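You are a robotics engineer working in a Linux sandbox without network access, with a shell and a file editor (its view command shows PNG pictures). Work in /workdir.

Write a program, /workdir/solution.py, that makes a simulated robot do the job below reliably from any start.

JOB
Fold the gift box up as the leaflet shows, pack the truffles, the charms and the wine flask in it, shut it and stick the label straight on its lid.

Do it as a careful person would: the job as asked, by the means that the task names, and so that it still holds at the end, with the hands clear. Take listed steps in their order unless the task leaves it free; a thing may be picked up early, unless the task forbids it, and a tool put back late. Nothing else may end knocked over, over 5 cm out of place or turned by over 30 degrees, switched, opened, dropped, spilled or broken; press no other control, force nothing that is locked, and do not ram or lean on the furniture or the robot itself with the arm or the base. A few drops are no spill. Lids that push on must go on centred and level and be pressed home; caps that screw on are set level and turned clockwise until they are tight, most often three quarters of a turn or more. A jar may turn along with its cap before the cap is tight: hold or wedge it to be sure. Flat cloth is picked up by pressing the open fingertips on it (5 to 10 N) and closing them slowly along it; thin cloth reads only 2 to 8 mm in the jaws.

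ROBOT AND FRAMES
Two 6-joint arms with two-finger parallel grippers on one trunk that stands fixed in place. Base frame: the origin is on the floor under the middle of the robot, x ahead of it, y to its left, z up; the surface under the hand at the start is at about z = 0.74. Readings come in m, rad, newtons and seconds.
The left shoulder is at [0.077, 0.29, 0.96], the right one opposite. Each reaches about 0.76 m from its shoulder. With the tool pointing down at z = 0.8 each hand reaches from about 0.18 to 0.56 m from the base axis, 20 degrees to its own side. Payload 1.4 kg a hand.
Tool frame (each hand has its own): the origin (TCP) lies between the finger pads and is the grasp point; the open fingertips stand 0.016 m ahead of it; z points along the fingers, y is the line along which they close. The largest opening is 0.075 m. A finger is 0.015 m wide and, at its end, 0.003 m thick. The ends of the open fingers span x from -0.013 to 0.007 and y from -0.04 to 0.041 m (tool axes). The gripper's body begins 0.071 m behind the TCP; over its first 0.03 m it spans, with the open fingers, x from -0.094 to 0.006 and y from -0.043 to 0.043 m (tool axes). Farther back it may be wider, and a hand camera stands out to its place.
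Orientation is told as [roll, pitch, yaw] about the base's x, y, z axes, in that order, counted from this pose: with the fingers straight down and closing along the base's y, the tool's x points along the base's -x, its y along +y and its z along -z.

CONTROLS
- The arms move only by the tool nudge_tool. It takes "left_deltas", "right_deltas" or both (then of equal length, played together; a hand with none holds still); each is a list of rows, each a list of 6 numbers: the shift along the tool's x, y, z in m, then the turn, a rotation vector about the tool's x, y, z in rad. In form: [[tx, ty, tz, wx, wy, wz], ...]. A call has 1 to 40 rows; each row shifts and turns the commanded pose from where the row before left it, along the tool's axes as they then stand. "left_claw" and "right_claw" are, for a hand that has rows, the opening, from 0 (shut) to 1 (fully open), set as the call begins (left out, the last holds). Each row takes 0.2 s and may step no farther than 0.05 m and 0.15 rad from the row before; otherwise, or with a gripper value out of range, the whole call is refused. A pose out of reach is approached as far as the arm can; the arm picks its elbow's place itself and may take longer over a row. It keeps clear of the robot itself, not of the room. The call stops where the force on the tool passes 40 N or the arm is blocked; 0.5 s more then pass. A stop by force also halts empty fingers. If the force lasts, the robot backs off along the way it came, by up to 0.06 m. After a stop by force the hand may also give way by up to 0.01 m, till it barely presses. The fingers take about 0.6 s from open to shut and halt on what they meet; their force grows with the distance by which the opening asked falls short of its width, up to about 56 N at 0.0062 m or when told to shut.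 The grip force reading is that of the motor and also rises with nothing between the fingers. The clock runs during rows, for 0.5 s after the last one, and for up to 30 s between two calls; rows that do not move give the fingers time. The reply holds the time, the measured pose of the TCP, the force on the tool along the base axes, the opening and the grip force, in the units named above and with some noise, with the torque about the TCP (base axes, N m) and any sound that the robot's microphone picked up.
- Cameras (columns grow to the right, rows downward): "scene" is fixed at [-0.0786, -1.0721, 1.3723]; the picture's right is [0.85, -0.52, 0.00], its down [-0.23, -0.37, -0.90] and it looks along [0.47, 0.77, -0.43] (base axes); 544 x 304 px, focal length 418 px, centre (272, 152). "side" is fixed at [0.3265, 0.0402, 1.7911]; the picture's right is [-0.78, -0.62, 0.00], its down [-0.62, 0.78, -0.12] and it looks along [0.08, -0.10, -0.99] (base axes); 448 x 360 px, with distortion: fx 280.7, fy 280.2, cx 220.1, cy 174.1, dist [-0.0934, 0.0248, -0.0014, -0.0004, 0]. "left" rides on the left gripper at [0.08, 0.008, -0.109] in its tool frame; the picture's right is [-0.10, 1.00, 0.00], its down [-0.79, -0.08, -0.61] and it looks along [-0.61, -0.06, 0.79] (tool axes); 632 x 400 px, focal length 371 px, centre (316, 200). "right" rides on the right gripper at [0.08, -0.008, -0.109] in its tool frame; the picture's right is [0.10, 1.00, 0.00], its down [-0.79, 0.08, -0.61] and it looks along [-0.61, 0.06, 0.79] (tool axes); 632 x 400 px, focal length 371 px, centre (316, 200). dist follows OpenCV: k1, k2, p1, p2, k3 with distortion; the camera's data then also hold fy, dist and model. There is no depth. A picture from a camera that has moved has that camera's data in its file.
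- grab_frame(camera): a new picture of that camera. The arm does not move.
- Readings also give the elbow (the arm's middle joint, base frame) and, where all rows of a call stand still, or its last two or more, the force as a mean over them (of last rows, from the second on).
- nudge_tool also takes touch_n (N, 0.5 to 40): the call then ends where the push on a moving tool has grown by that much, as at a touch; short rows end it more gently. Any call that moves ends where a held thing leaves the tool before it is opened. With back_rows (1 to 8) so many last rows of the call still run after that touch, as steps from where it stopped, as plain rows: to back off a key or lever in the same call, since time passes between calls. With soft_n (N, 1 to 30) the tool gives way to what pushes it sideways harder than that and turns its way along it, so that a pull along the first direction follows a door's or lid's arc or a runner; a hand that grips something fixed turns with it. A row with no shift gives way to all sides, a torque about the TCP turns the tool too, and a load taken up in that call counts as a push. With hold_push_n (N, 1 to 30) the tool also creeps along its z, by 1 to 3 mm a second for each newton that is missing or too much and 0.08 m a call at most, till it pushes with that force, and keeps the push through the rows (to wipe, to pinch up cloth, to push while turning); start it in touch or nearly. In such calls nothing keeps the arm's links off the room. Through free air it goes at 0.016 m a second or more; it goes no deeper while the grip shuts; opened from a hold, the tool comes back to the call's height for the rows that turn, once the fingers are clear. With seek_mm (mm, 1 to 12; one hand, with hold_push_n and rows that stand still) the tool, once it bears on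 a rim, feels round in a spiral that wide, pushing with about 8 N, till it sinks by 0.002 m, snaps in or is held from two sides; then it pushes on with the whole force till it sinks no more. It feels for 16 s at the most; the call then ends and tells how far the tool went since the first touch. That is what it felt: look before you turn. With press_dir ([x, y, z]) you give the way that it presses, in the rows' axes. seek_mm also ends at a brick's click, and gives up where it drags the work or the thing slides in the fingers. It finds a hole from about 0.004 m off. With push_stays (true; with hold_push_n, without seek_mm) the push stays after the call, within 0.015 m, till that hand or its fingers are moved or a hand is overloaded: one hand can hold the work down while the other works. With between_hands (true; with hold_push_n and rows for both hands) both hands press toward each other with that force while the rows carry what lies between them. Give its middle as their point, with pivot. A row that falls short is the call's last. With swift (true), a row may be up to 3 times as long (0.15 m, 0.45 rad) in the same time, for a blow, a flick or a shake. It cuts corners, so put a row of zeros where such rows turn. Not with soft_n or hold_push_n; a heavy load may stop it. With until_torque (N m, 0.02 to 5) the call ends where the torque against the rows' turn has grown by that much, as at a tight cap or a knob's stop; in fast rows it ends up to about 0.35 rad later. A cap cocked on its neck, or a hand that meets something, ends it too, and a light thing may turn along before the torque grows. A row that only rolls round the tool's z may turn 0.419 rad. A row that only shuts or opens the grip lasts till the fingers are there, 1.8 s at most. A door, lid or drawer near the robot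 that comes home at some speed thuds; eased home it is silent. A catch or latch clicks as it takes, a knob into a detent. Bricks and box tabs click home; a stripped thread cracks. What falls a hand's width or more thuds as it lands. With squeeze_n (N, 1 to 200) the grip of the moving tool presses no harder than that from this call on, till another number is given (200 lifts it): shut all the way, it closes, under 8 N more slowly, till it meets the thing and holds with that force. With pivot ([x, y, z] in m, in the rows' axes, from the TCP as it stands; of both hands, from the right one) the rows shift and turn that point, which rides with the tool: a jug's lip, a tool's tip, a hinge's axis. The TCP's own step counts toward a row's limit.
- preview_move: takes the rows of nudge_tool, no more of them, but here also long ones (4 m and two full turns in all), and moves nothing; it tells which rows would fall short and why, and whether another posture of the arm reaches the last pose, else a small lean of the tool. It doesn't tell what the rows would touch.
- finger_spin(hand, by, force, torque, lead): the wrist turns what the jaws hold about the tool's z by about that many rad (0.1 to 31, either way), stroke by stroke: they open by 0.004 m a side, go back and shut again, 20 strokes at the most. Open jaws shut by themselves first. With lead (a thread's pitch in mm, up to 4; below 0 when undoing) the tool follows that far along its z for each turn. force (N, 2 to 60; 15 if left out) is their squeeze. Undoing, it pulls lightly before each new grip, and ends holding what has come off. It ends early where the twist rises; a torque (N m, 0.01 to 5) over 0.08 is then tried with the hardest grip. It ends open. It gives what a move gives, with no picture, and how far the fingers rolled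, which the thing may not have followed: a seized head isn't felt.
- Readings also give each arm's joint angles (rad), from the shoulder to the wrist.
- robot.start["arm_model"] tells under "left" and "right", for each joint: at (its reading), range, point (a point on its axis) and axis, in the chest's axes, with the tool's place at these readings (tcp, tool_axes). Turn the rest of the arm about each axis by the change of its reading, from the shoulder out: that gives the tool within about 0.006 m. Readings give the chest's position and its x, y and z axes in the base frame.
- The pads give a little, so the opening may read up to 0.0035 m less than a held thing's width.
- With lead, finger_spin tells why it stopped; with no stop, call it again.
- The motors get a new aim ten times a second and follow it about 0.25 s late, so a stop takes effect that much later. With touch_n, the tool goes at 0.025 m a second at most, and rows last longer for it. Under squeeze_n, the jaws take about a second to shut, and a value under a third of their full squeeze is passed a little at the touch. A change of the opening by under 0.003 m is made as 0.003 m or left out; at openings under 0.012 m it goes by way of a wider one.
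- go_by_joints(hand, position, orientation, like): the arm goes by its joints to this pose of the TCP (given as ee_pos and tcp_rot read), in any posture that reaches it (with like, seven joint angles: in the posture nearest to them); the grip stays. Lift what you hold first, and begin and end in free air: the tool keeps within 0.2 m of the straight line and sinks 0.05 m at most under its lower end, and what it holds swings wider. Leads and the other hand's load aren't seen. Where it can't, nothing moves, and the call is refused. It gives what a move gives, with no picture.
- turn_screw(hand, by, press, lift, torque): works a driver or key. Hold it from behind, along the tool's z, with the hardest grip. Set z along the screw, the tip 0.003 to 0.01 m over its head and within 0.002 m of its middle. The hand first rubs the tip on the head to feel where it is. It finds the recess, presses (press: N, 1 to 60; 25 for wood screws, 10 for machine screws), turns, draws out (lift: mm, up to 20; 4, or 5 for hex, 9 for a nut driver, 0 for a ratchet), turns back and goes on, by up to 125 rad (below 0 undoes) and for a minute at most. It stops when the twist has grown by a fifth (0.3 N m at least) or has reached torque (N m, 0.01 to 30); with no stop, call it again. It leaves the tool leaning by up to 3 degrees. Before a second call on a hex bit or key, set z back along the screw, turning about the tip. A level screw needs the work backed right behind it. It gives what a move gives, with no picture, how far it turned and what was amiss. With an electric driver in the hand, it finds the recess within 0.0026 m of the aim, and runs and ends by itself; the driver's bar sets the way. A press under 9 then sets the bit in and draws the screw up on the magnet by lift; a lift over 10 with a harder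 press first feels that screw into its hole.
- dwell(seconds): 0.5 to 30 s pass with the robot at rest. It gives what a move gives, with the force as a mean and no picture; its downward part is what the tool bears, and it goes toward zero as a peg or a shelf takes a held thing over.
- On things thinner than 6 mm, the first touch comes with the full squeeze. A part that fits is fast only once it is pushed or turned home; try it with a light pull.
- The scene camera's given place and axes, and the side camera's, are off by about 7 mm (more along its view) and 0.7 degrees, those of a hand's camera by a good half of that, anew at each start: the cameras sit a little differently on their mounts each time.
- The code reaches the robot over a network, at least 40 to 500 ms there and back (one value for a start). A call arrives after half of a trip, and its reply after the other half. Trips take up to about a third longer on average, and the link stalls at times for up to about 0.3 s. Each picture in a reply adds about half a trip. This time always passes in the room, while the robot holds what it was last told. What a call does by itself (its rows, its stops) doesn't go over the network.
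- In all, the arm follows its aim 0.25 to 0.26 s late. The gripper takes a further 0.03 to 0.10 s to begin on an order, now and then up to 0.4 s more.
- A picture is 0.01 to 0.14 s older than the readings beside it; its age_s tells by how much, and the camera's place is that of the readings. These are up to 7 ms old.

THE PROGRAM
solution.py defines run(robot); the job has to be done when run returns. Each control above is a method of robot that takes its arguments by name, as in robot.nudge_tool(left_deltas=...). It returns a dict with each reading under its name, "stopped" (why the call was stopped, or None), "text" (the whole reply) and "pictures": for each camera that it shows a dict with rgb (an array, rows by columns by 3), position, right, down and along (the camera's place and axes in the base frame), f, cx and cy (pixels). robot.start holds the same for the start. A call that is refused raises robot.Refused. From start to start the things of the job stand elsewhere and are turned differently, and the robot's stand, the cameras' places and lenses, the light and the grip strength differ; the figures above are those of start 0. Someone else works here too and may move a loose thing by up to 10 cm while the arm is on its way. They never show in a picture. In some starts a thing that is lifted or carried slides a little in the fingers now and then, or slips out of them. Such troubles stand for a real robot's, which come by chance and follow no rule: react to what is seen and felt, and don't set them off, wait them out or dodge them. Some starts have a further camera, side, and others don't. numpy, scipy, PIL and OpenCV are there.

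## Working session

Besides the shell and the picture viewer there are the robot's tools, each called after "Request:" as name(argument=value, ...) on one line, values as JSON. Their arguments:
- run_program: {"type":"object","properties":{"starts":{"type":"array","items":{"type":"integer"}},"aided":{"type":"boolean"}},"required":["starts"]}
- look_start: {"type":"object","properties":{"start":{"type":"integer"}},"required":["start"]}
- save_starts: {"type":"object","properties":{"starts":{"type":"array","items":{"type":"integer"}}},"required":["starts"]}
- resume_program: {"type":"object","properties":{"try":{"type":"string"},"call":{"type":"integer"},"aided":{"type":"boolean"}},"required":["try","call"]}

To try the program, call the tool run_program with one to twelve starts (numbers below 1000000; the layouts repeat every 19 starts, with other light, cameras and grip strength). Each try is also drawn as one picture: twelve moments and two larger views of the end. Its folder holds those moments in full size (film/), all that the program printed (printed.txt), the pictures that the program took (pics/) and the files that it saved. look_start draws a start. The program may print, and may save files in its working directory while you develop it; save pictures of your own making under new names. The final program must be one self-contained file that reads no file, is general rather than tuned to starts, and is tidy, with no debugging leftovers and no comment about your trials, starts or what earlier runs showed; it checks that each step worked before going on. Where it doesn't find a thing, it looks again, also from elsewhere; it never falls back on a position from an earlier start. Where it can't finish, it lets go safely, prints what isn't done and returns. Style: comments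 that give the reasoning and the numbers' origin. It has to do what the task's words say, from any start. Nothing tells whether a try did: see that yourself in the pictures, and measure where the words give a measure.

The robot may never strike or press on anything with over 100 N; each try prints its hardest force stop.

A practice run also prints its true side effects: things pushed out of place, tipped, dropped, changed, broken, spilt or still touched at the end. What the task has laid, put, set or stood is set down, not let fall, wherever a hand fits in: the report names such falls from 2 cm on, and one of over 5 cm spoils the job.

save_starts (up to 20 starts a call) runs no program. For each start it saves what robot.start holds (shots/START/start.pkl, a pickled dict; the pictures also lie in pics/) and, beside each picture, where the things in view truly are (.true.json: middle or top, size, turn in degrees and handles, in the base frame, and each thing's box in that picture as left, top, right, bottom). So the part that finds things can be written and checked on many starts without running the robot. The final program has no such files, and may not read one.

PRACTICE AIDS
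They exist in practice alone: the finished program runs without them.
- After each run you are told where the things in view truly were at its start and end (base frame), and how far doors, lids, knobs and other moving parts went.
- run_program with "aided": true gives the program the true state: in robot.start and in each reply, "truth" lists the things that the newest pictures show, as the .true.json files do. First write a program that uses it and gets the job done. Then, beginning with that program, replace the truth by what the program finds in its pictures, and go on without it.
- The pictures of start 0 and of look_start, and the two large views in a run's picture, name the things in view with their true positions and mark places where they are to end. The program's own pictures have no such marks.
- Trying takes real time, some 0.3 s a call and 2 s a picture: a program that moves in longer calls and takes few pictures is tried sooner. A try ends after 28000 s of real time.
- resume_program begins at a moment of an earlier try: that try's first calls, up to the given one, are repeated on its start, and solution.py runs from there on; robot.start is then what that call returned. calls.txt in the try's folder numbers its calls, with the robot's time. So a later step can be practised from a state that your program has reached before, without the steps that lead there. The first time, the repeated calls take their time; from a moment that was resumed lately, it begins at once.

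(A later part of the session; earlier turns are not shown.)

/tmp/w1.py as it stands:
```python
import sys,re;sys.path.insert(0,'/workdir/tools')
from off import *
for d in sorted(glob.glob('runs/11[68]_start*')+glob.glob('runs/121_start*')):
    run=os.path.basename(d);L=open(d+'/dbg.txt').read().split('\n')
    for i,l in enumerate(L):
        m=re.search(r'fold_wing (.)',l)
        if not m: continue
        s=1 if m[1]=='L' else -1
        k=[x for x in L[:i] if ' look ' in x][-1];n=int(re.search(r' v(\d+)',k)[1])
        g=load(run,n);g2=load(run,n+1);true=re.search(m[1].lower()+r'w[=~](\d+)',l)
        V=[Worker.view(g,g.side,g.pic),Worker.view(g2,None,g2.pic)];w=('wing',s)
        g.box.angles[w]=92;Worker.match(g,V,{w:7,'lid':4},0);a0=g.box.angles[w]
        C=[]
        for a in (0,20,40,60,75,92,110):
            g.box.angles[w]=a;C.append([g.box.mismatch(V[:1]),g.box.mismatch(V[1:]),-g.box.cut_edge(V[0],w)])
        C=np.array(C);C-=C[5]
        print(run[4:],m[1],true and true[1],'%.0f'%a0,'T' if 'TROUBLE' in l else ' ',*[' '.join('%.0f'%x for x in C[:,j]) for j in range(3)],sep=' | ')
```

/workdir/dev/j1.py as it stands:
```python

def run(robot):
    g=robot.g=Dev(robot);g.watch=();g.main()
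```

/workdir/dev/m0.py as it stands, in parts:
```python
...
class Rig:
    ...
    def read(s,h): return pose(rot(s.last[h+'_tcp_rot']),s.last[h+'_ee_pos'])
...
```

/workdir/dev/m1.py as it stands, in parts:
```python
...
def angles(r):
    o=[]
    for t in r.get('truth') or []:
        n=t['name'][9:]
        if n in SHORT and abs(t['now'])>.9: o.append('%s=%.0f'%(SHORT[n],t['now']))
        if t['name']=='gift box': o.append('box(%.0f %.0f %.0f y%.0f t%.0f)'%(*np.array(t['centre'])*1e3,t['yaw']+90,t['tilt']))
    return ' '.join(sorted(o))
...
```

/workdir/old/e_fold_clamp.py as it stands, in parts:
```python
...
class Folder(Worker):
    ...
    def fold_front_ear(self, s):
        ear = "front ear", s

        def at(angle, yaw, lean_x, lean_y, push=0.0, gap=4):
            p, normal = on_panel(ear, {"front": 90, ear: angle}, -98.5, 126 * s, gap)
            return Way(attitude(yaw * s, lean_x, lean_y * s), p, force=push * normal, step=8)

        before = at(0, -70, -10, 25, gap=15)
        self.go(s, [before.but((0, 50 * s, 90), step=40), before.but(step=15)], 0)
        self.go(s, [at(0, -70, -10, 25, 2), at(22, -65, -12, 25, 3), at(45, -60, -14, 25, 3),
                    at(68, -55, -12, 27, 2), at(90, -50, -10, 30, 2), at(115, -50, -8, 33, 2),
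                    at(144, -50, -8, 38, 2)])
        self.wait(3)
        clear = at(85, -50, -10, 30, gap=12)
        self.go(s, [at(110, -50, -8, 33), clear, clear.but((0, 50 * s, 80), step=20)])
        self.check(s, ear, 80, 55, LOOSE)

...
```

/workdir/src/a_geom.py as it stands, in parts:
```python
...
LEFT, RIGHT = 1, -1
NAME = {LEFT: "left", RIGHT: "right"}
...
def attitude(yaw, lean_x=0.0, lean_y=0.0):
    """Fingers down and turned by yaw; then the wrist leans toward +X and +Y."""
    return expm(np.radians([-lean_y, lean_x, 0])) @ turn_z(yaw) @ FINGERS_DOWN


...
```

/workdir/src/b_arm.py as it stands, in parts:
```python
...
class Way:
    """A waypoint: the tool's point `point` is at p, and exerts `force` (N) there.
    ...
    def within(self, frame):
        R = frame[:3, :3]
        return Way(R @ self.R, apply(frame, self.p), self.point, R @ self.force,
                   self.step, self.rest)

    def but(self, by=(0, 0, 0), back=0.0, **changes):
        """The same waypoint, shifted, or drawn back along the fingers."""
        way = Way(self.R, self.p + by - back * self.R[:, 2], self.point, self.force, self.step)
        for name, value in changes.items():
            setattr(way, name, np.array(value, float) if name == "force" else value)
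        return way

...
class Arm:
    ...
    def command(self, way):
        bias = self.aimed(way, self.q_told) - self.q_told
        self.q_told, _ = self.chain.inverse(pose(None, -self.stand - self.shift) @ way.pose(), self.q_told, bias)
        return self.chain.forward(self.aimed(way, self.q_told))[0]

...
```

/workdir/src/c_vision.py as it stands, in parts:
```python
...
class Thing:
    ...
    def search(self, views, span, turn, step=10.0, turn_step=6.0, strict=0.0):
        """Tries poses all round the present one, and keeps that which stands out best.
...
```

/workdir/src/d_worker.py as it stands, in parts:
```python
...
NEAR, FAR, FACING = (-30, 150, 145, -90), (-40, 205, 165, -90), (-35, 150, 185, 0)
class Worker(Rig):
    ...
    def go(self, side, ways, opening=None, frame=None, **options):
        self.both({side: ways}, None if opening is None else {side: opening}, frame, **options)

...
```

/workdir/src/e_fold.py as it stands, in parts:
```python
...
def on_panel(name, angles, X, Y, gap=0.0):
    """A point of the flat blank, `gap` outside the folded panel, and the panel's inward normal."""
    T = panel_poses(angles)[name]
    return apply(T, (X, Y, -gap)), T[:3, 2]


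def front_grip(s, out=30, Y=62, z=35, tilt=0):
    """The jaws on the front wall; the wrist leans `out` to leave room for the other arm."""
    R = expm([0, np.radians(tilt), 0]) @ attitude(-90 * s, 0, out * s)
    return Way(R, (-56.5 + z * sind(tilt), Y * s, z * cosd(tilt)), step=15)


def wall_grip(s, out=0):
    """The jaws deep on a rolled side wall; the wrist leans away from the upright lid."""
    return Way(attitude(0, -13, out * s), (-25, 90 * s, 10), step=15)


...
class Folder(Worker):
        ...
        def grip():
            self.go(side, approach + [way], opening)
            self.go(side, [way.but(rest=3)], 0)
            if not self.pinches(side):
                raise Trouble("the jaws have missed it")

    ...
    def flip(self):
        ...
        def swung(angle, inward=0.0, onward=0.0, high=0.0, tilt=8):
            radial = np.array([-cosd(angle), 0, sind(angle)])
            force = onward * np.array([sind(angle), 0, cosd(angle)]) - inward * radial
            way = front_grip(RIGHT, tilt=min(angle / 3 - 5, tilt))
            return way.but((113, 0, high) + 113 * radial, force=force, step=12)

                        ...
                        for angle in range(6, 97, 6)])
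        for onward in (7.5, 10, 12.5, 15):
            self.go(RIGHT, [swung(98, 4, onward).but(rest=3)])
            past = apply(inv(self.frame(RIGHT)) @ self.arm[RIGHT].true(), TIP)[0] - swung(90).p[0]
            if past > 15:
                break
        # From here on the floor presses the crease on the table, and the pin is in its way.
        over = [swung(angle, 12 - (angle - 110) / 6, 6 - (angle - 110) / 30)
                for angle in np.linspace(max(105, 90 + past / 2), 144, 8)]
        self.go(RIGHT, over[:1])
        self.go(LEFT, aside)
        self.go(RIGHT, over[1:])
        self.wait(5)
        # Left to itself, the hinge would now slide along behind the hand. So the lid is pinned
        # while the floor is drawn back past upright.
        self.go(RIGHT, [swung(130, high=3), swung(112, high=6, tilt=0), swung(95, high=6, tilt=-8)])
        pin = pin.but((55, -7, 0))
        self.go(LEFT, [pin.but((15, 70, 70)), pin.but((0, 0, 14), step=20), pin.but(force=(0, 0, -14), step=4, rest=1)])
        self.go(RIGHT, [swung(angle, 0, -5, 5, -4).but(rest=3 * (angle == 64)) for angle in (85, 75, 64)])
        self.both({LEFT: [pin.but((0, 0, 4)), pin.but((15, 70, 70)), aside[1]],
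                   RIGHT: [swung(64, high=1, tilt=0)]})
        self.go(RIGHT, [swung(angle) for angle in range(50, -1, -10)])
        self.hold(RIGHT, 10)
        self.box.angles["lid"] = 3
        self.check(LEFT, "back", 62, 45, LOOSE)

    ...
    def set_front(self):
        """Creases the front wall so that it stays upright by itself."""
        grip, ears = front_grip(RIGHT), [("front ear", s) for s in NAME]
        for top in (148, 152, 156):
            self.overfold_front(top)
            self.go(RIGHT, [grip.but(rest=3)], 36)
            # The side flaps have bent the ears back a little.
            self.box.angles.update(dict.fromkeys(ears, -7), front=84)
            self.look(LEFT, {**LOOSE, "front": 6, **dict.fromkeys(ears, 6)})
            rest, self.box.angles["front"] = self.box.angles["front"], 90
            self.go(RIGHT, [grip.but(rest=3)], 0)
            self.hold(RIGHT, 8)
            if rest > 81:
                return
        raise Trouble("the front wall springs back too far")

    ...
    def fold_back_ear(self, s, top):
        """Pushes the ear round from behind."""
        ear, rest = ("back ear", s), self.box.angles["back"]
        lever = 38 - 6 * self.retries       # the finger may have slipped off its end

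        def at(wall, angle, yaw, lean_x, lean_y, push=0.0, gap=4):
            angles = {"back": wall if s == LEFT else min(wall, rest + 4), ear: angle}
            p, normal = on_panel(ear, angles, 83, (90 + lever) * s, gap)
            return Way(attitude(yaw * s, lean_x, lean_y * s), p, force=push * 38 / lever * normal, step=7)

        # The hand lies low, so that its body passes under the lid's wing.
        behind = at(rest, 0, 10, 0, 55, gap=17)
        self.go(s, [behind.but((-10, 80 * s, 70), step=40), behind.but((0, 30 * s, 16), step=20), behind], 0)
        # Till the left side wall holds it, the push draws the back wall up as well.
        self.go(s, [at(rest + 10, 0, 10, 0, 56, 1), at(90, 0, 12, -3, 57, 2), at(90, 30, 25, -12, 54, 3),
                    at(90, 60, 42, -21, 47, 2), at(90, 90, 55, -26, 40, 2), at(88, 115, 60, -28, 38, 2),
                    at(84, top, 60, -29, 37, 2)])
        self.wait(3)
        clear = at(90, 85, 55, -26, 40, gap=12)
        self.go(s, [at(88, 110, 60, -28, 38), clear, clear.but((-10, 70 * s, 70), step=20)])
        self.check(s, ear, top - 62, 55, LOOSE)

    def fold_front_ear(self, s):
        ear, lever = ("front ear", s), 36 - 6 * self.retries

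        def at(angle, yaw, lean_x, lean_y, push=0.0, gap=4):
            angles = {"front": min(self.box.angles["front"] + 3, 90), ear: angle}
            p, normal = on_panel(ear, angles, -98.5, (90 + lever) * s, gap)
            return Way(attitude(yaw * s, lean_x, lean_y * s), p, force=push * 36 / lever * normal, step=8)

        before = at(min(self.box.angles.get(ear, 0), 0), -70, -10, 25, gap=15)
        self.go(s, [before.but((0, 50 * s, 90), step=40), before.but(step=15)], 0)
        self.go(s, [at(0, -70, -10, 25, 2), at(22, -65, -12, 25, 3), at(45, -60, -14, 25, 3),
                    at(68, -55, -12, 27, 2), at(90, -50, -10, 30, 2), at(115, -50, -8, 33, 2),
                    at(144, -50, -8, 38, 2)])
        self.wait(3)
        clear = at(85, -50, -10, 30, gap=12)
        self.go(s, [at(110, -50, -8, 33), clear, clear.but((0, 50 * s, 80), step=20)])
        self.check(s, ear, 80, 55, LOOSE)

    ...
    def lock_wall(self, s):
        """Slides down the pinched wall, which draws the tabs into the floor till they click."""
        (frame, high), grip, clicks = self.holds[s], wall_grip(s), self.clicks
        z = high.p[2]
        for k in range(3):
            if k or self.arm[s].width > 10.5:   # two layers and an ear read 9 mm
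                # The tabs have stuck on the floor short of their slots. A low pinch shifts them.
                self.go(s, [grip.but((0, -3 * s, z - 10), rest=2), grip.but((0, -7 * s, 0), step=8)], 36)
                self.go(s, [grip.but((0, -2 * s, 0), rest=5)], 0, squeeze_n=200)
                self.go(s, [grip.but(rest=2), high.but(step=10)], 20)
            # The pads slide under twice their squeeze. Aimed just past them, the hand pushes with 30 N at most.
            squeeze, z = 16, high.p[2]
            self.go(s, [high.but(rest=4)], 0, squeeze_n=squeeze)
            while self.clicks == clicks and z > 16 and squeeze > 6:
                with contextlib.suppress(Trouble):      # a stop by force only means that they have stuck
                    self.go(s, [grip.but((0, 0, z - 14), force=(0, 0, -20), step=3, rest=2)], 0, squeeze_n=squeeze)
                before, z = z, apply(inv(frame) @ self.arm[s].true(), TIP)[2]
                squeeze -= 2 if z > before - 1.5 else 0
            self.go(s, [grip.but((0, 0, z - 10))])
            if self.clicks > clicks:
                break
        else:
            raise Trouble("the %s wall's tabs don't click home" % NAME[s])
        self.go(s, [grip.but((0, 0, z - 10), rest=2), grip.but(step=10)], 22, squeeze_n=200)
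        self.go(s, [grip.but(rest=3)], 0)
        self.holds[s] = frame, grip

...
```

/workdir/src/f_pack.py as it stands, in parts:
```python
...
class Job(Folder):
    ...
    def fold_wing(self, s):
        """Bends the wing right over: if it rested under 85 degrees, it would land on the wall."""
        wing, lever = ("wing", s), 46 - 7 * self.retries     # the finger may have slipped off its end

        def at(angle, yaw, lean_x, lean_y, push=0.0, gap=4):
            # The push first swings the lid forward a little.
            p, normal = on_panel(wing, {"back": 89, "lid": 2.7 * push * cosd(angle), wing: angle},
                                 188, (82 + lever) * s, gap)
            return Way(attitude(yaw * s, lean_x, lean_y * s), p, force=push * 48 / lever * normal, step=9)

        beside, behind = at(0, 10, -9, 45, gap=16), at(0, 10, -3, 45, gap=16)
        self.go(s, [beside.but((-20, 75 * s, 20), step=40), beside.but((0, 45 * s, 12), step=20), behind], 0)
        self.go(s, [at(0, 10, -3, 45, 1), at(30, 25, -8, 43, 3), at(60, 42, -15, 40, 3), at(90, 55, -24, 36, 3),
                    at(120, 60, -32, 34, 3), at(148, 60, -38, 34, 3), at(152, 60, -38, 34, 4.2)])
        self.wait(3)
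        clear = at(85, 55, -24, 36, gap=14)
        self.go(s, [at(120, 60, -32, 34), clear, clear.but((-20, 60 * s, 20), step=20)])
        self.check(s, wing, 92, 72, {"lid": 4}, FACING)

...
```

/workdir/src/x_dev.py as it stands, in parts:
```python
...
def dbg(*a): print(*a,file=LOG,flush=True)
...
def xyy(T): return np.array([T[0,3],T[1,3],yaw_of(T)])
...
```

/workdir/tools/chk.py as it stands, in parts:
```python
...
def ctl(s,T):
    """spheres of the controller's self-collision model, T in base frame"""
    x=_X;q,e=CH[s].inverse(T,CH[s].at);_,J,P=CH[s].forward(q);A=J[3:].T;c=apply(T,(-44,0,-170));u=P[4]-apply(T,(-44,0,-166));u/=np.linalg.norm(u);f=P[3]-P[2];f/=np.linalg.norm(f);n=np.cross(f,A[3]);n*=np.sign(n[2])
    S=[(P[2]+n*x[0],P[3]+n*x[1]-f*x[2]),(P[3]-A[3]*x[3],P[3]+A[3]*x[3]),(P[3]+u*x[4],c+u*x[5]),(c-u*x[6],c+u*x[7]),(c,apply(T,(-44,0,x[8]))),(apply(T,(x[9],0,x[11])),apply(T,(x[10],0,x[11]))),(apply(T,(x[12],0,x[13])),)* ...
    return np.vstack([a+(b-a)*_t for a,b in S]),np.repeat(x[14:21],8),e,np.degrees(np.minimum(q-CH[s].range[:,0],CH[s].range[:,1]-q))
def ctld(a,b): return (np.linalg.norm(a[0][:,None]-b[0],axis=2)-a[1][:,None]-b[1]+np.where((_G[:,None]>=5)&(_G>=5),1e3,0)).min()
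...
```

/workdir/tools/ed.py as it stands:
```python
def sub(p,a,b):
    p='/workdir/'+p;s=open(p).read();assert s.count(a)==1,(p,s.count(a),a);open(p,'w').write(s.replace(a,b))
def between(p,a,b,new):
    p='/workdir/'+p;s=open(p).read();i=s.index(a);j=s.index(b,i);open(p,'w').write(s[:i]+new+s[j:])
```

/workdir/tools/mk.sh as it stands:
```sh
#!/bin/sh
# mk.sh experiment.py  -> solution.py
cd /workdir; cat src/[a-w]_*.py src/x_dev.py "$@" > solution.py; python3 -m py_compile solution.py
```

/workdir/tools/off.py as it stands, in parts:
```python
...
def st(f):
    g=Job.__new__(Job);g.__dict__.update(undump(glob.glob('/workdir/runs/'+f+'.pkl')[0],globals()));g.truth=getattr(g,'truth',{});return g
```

```bash
cd /workdir && cat > /tmp/a1.py <<'E'
import sys,re;sys.path.insert(0,'/workdir/tools')
from off import *
import chk
for f in ['124_start183/c217','124_start172','124_start169','124_start178','124_start179','124_start181','121_start156','121_start166']:
    if '/' not in f: f+='/c'+re.search(r'c(\d+) lock_wall R',open('runs/'+f+'/dbg.txt').read())[1]
    g=st(f);o=[]
    for lx,rx,X in ((-13,-13,-25),(-22,-13,-25),(-30,-13,-25),(-4,-13,-25),(-13,-4,-25),(-22,-6,-25),(-13,-13,-35),(-22,-13,-35)):
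        C={}
        for s,w in ((1,Way(attitude(0,lx),(X,90,10),force=(0,0,-8))),(-1,Way(attitude(0,rx),(-25,-83,10)))):
            a=g.arm[s];a.q_told=a.q+a.offsets
            for _ in range(2): T=a.command(w.within(g.holds[s][0]))
            C[s]=chk.ctl(s,T)
        D=np.linalg.norm(C[1][0][:,None]-C[-1][0],axis=2)-C[1][1][:,None]-C[-1][1];i,j=np.unravel_index(D.argmin(),D.shape)
        o.append('%3.0f(%d%d)'%(chk.ctld(C[1],C[-1]),i//8,j//8))
    print(f[9:],xyy(g.box.frame).round(),*o)
E
python3 /tmp/a1.py
```

```text
183/c217 [332.0  61.0   1.0]   4(22)  10(22)  26(55)  14(22)  12(22)  25(55)   4(22)  14(22)
172/c218 [334.0  59.0   2.0]  25(22)  25(22)  35(55)  36(55)  26(22)  34(55)  23(22)  27(22)
169/c202 [330.0   4.0   1.0]  26(22)  35(22)  51(55)  29(22)  37(55)  50(55)  27(22)  39(55)
178/c193 [335.0  75.0   0.0]   7(22)  13(22)  30(55)  16(22)  15(22)  28(55)   7(22)  17(22)
179/c197 [335.0  60.0   2.0]  17(22)  29(22)  47(55)  18(22)  30(22)  45(55)  19(22)  34(22)
181/c215 [334.0  60.0   1.0]  16(22)  10(22)  18(22)  30(55)  11(22)  16(22)  12(22)  11(22)
156/c241 [332.0  -2.0   1.0]   8(22)  16(22)  33(55)  16(22)  18(22)  31(55)   9(22)  21(22)
166/c198 [338.0 133.0   5.0]  36(22)  48(55)  64(55)  34(22)  49(55)  62(55)  38(22)  52(55)
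```

```bash
cd /workdir && PYTHONPATH=tools python3 - <<'E'
from ed import *
sub('src/e_fold.py','''[swung(angle, 0, -5, 5, -4).but(rest=3 * (angle == 64)) for angle in (85, 75, 64)]''','''[swung(angle, 0, -4.5, 5, -4).but(rest=3 * (angle == 68)) for angle in (86, 77, 68)]''')
sub('src/e_fold.py','''90 + past / 2), 144, 8)''','''90 + past / 2), 143, 8)''')
sub('src/e_fold.py','''        ear, lever = ("front ear", s), 36 - 6 * self.retries
''','''        ear = "front ear", s
''')
sub('src/e_fold.py','''            p, normal = on_panel(ear, angles, -98.5, (90 + lever) * s, gap)
            return Way(attitude(yaw * s, lean_x, lean_y * s), p, force=push * 36 / lever * normal, step=8)''','''            p, normal = on_panel(ear, angles, -98.5, 126 * s, gap)
            return Way(attitude(yaw * s, lean_x, lean_y * s), p, force=push * normal, step=8)''')
sub('src/e_fold.py','''        before = at(min(self.box.angles.get(ear, 0), 0), -70, -10, 25, gap=15)
''','''        before = at(-20, -70, -10, 25, gap=15)      # the side flap may have bent it back that far
''')
sub('src/e_fold.py','lever = 38 - 6 * self.retries ','lever = 38 - 4 * self.retries ')
sub('src/f_pack.py','46 - 7 * self.retries','46 - 6 * self.retries')
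sub('src/e_fold.py','''        grip, ears = front_grip(RIGHT), [("front ear", s) for s in NAME]
''','''        grip, ears = front_grip(RIGHT), [("front ear", s) for s in NAME]
''')
sub('src/e_fold.py','''                self.go(s, [grip.but((0, -3 * s, z - 10), rest=2), grip.but((0, -7 * s, 0), step=8)], 36)
                self.go(s, [grip.but((0, -2 * s, 0), rest=5)], 0, squeeze_n=200)
''','''                with contextlib.suppress(Trouble):      # the wrists come close, though this one leans out
                    self.go(s, [wall_grip(s, 3).but((0, -3 * s, z - 10), rest=2),
                                wall_grip(s, 4).but((0, -7 * s, 0), step=8)], 36)
                self.go(s, [wall_grip(s, 1).but((0, -2 * s, 0), rest=5)], 0, squeeze_n=200)
''')
E
tools/mk.sh dev/j1.py; grep -h "fold_wing" -B1 runs/124*/dbg.txt | grep look | cut -c1-120; python3 tools/fake.py 14 3
```

```text
    look R v79 q0.99  e(1.2 -0.6 y0.6) lt-3 rt-3 ri+4 L+3 sh [ 1.5 -1.1 -3.1]
    look L v83 q0.96  e(-0.6 -3.0 y0.4) rt-3 ri+4 rw+4 L+3 sh [ 1.6  2.1 -1.5]
    look R v81 q0.96  e(-2.0 3.2 y1.1) rt-3 ri+4 lt-3 L+3 sh [-0.0 -1.0 -1.3]
    look L v85 q0.96  e(-3.0 0.4 y0.4) rt-3 ri+4 rw+9 L+3 sh [ 0.5  1.1 -1.0]
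    look R v77 q0.98  e(2.6 2.2 y-0.4) lt-3 ri+4 rt-3 L+4 rw-4 sh [ 2.6 -0.3 -0.8]
    look L v81 q0.78  e(2.8 -0.8 y-1.0) ri+4 rt-3 L+3 rw-24 sh [ 1.0  1.3 -1.9]
    look R v78 q0.96  e(0.4 3.4 y0.3) li+3 lt-3 L+3 ri+4 rt-3 rw-5 sh [ 1.8 -0.3 -2.4]
    look L v82 q0.88  e(0.7 0.0 y0.0) li+3 lw+3 ri+4 rt-3 rw+5 sh [ 0.8  2.2 -1.3]
    look R v81 q0.97  e(-0.8 6.7 y-0.4) li+3 lt-4 rt-3 ri+4 sh [ 0.4 -0.7  0.2]
    look L v85 q0.82  e(-1.1 2.9 y0.1) li+3 rt-3 rw+8 ri+4 sh [0.7 1.8 0.3]
14 t=731 320,-8,4 332,-5,-1 329,3,-1 333,103,0 358,-1,27 353,-25,15 ([0.0, 0.0], 52, 12, -1) 
     
3 t=768 327,-36,6 333,-64,0 330,1,0 333,54,1 358,1,27 366,-4,20 ([0.0, 0.0], 52, 12, -1) 
     
```

```bash
cd /workdir && sed -i "s#glob.glob('runs/11\[68\]_start\*')+glob.glob('runs/121_start\*')#glob.glob('runs/124_start*')#; s#^        C=\[\]#        C=[];IM.append(overlay(V[0],[g.box],run[9:]+m[1],.5))#; s#^from off import \*#from off import *;IM=[]#" /tmp/w1.py && echo "sheet(IM,4)" >> /tmp/w1.py && python3 /tmp/w1.py
```

```text
start169 | R | 93 | 92 |   | 65 50 25 2 0 0 -0 | 26 15 3 0 0 0 -0 | 1 1 1 1 0 0 0
start169 | L | 92 | 91 |   | 67 52 26 2 0 0 -0 | 2 5 5 4 2 0 0 | 0 0 0 0 -1 0 0
start172 | R | 94 | 92 |   | 69 53 27 3 0 0 -0 | 27 13 1 0 0 0 -0 | -0 -0 -0 0 -0 0 0
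start172 | L | 93 | 92 |   | 68 51 25 2 1 0 -0 | 0 1 1 0 0 0 0 | 0 0 0 1 1 0 0
start178 | R | 96 | 92 |   | 65 50 24 2 0 0 -0 | 25 10 0 0 0 0 0 | -0 -0 -0 -0 -0 0 0
start178 | L | 92 | 92 |   | 65 50 25 2 -0 0 -0 | 0 0 0 0 0 0 0 | 0 0 0 0 0 0 0
start179 | R | 98 | 93 |   | 63 47 21 1 1 0 -0 | 25 6 0 0 0 0 0 | -0 -0 -0 -0 -0 0 -0
start179 | L | 90 | 93 |   | 64 48 23 2 0 0 -1 | 0 0 0 0 0 0 0 | 1 1 1 1 1 0 1
start181 | R | 94 | 92 |   | 64 51 27 1 0 0 -0 | 17 1 1 1 0 0 -0 | -0 -0 -0 -0 -0 0 0
start181 | L | 90 | 92 |   | 67 51 26 2 0 0 -0 | 0 0 0 0 0 0 0 | 1 1 1 0 0 0 0
```

View /workdir/v/a.png

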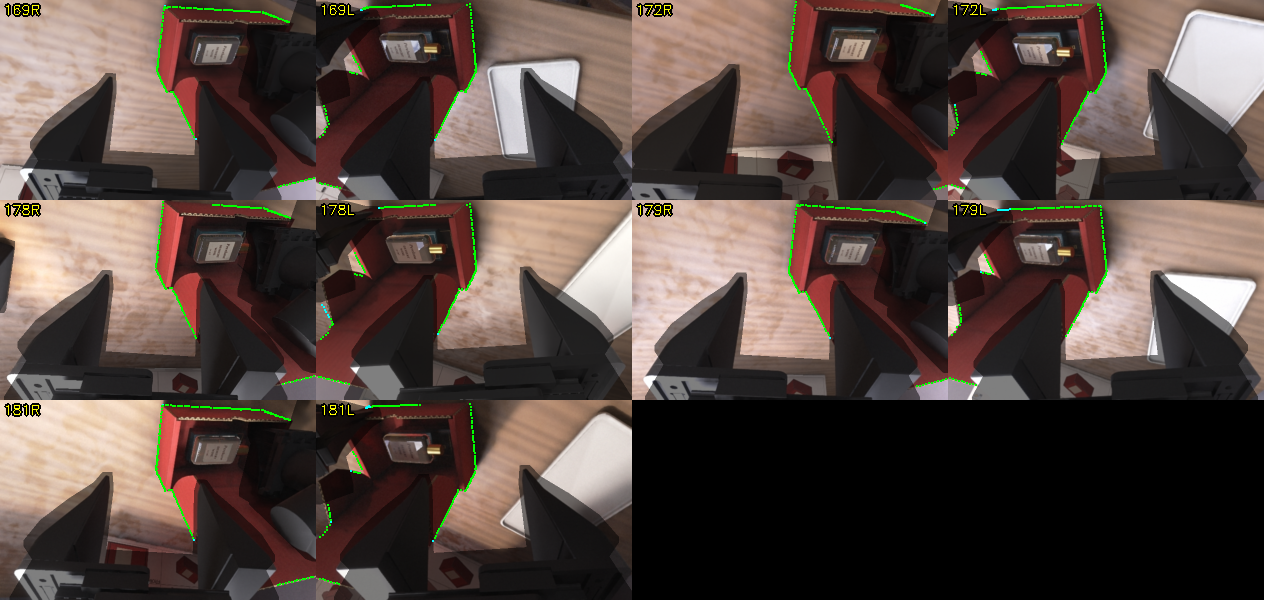

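```bash
cd /workdir && sed -i 's/self.check(s, wing, 92, 72, /self.check(s, wing, 92, 60, /' src/f_pack.py && tools/mk.sh dev/j1.py
```

```text
(no output)
```

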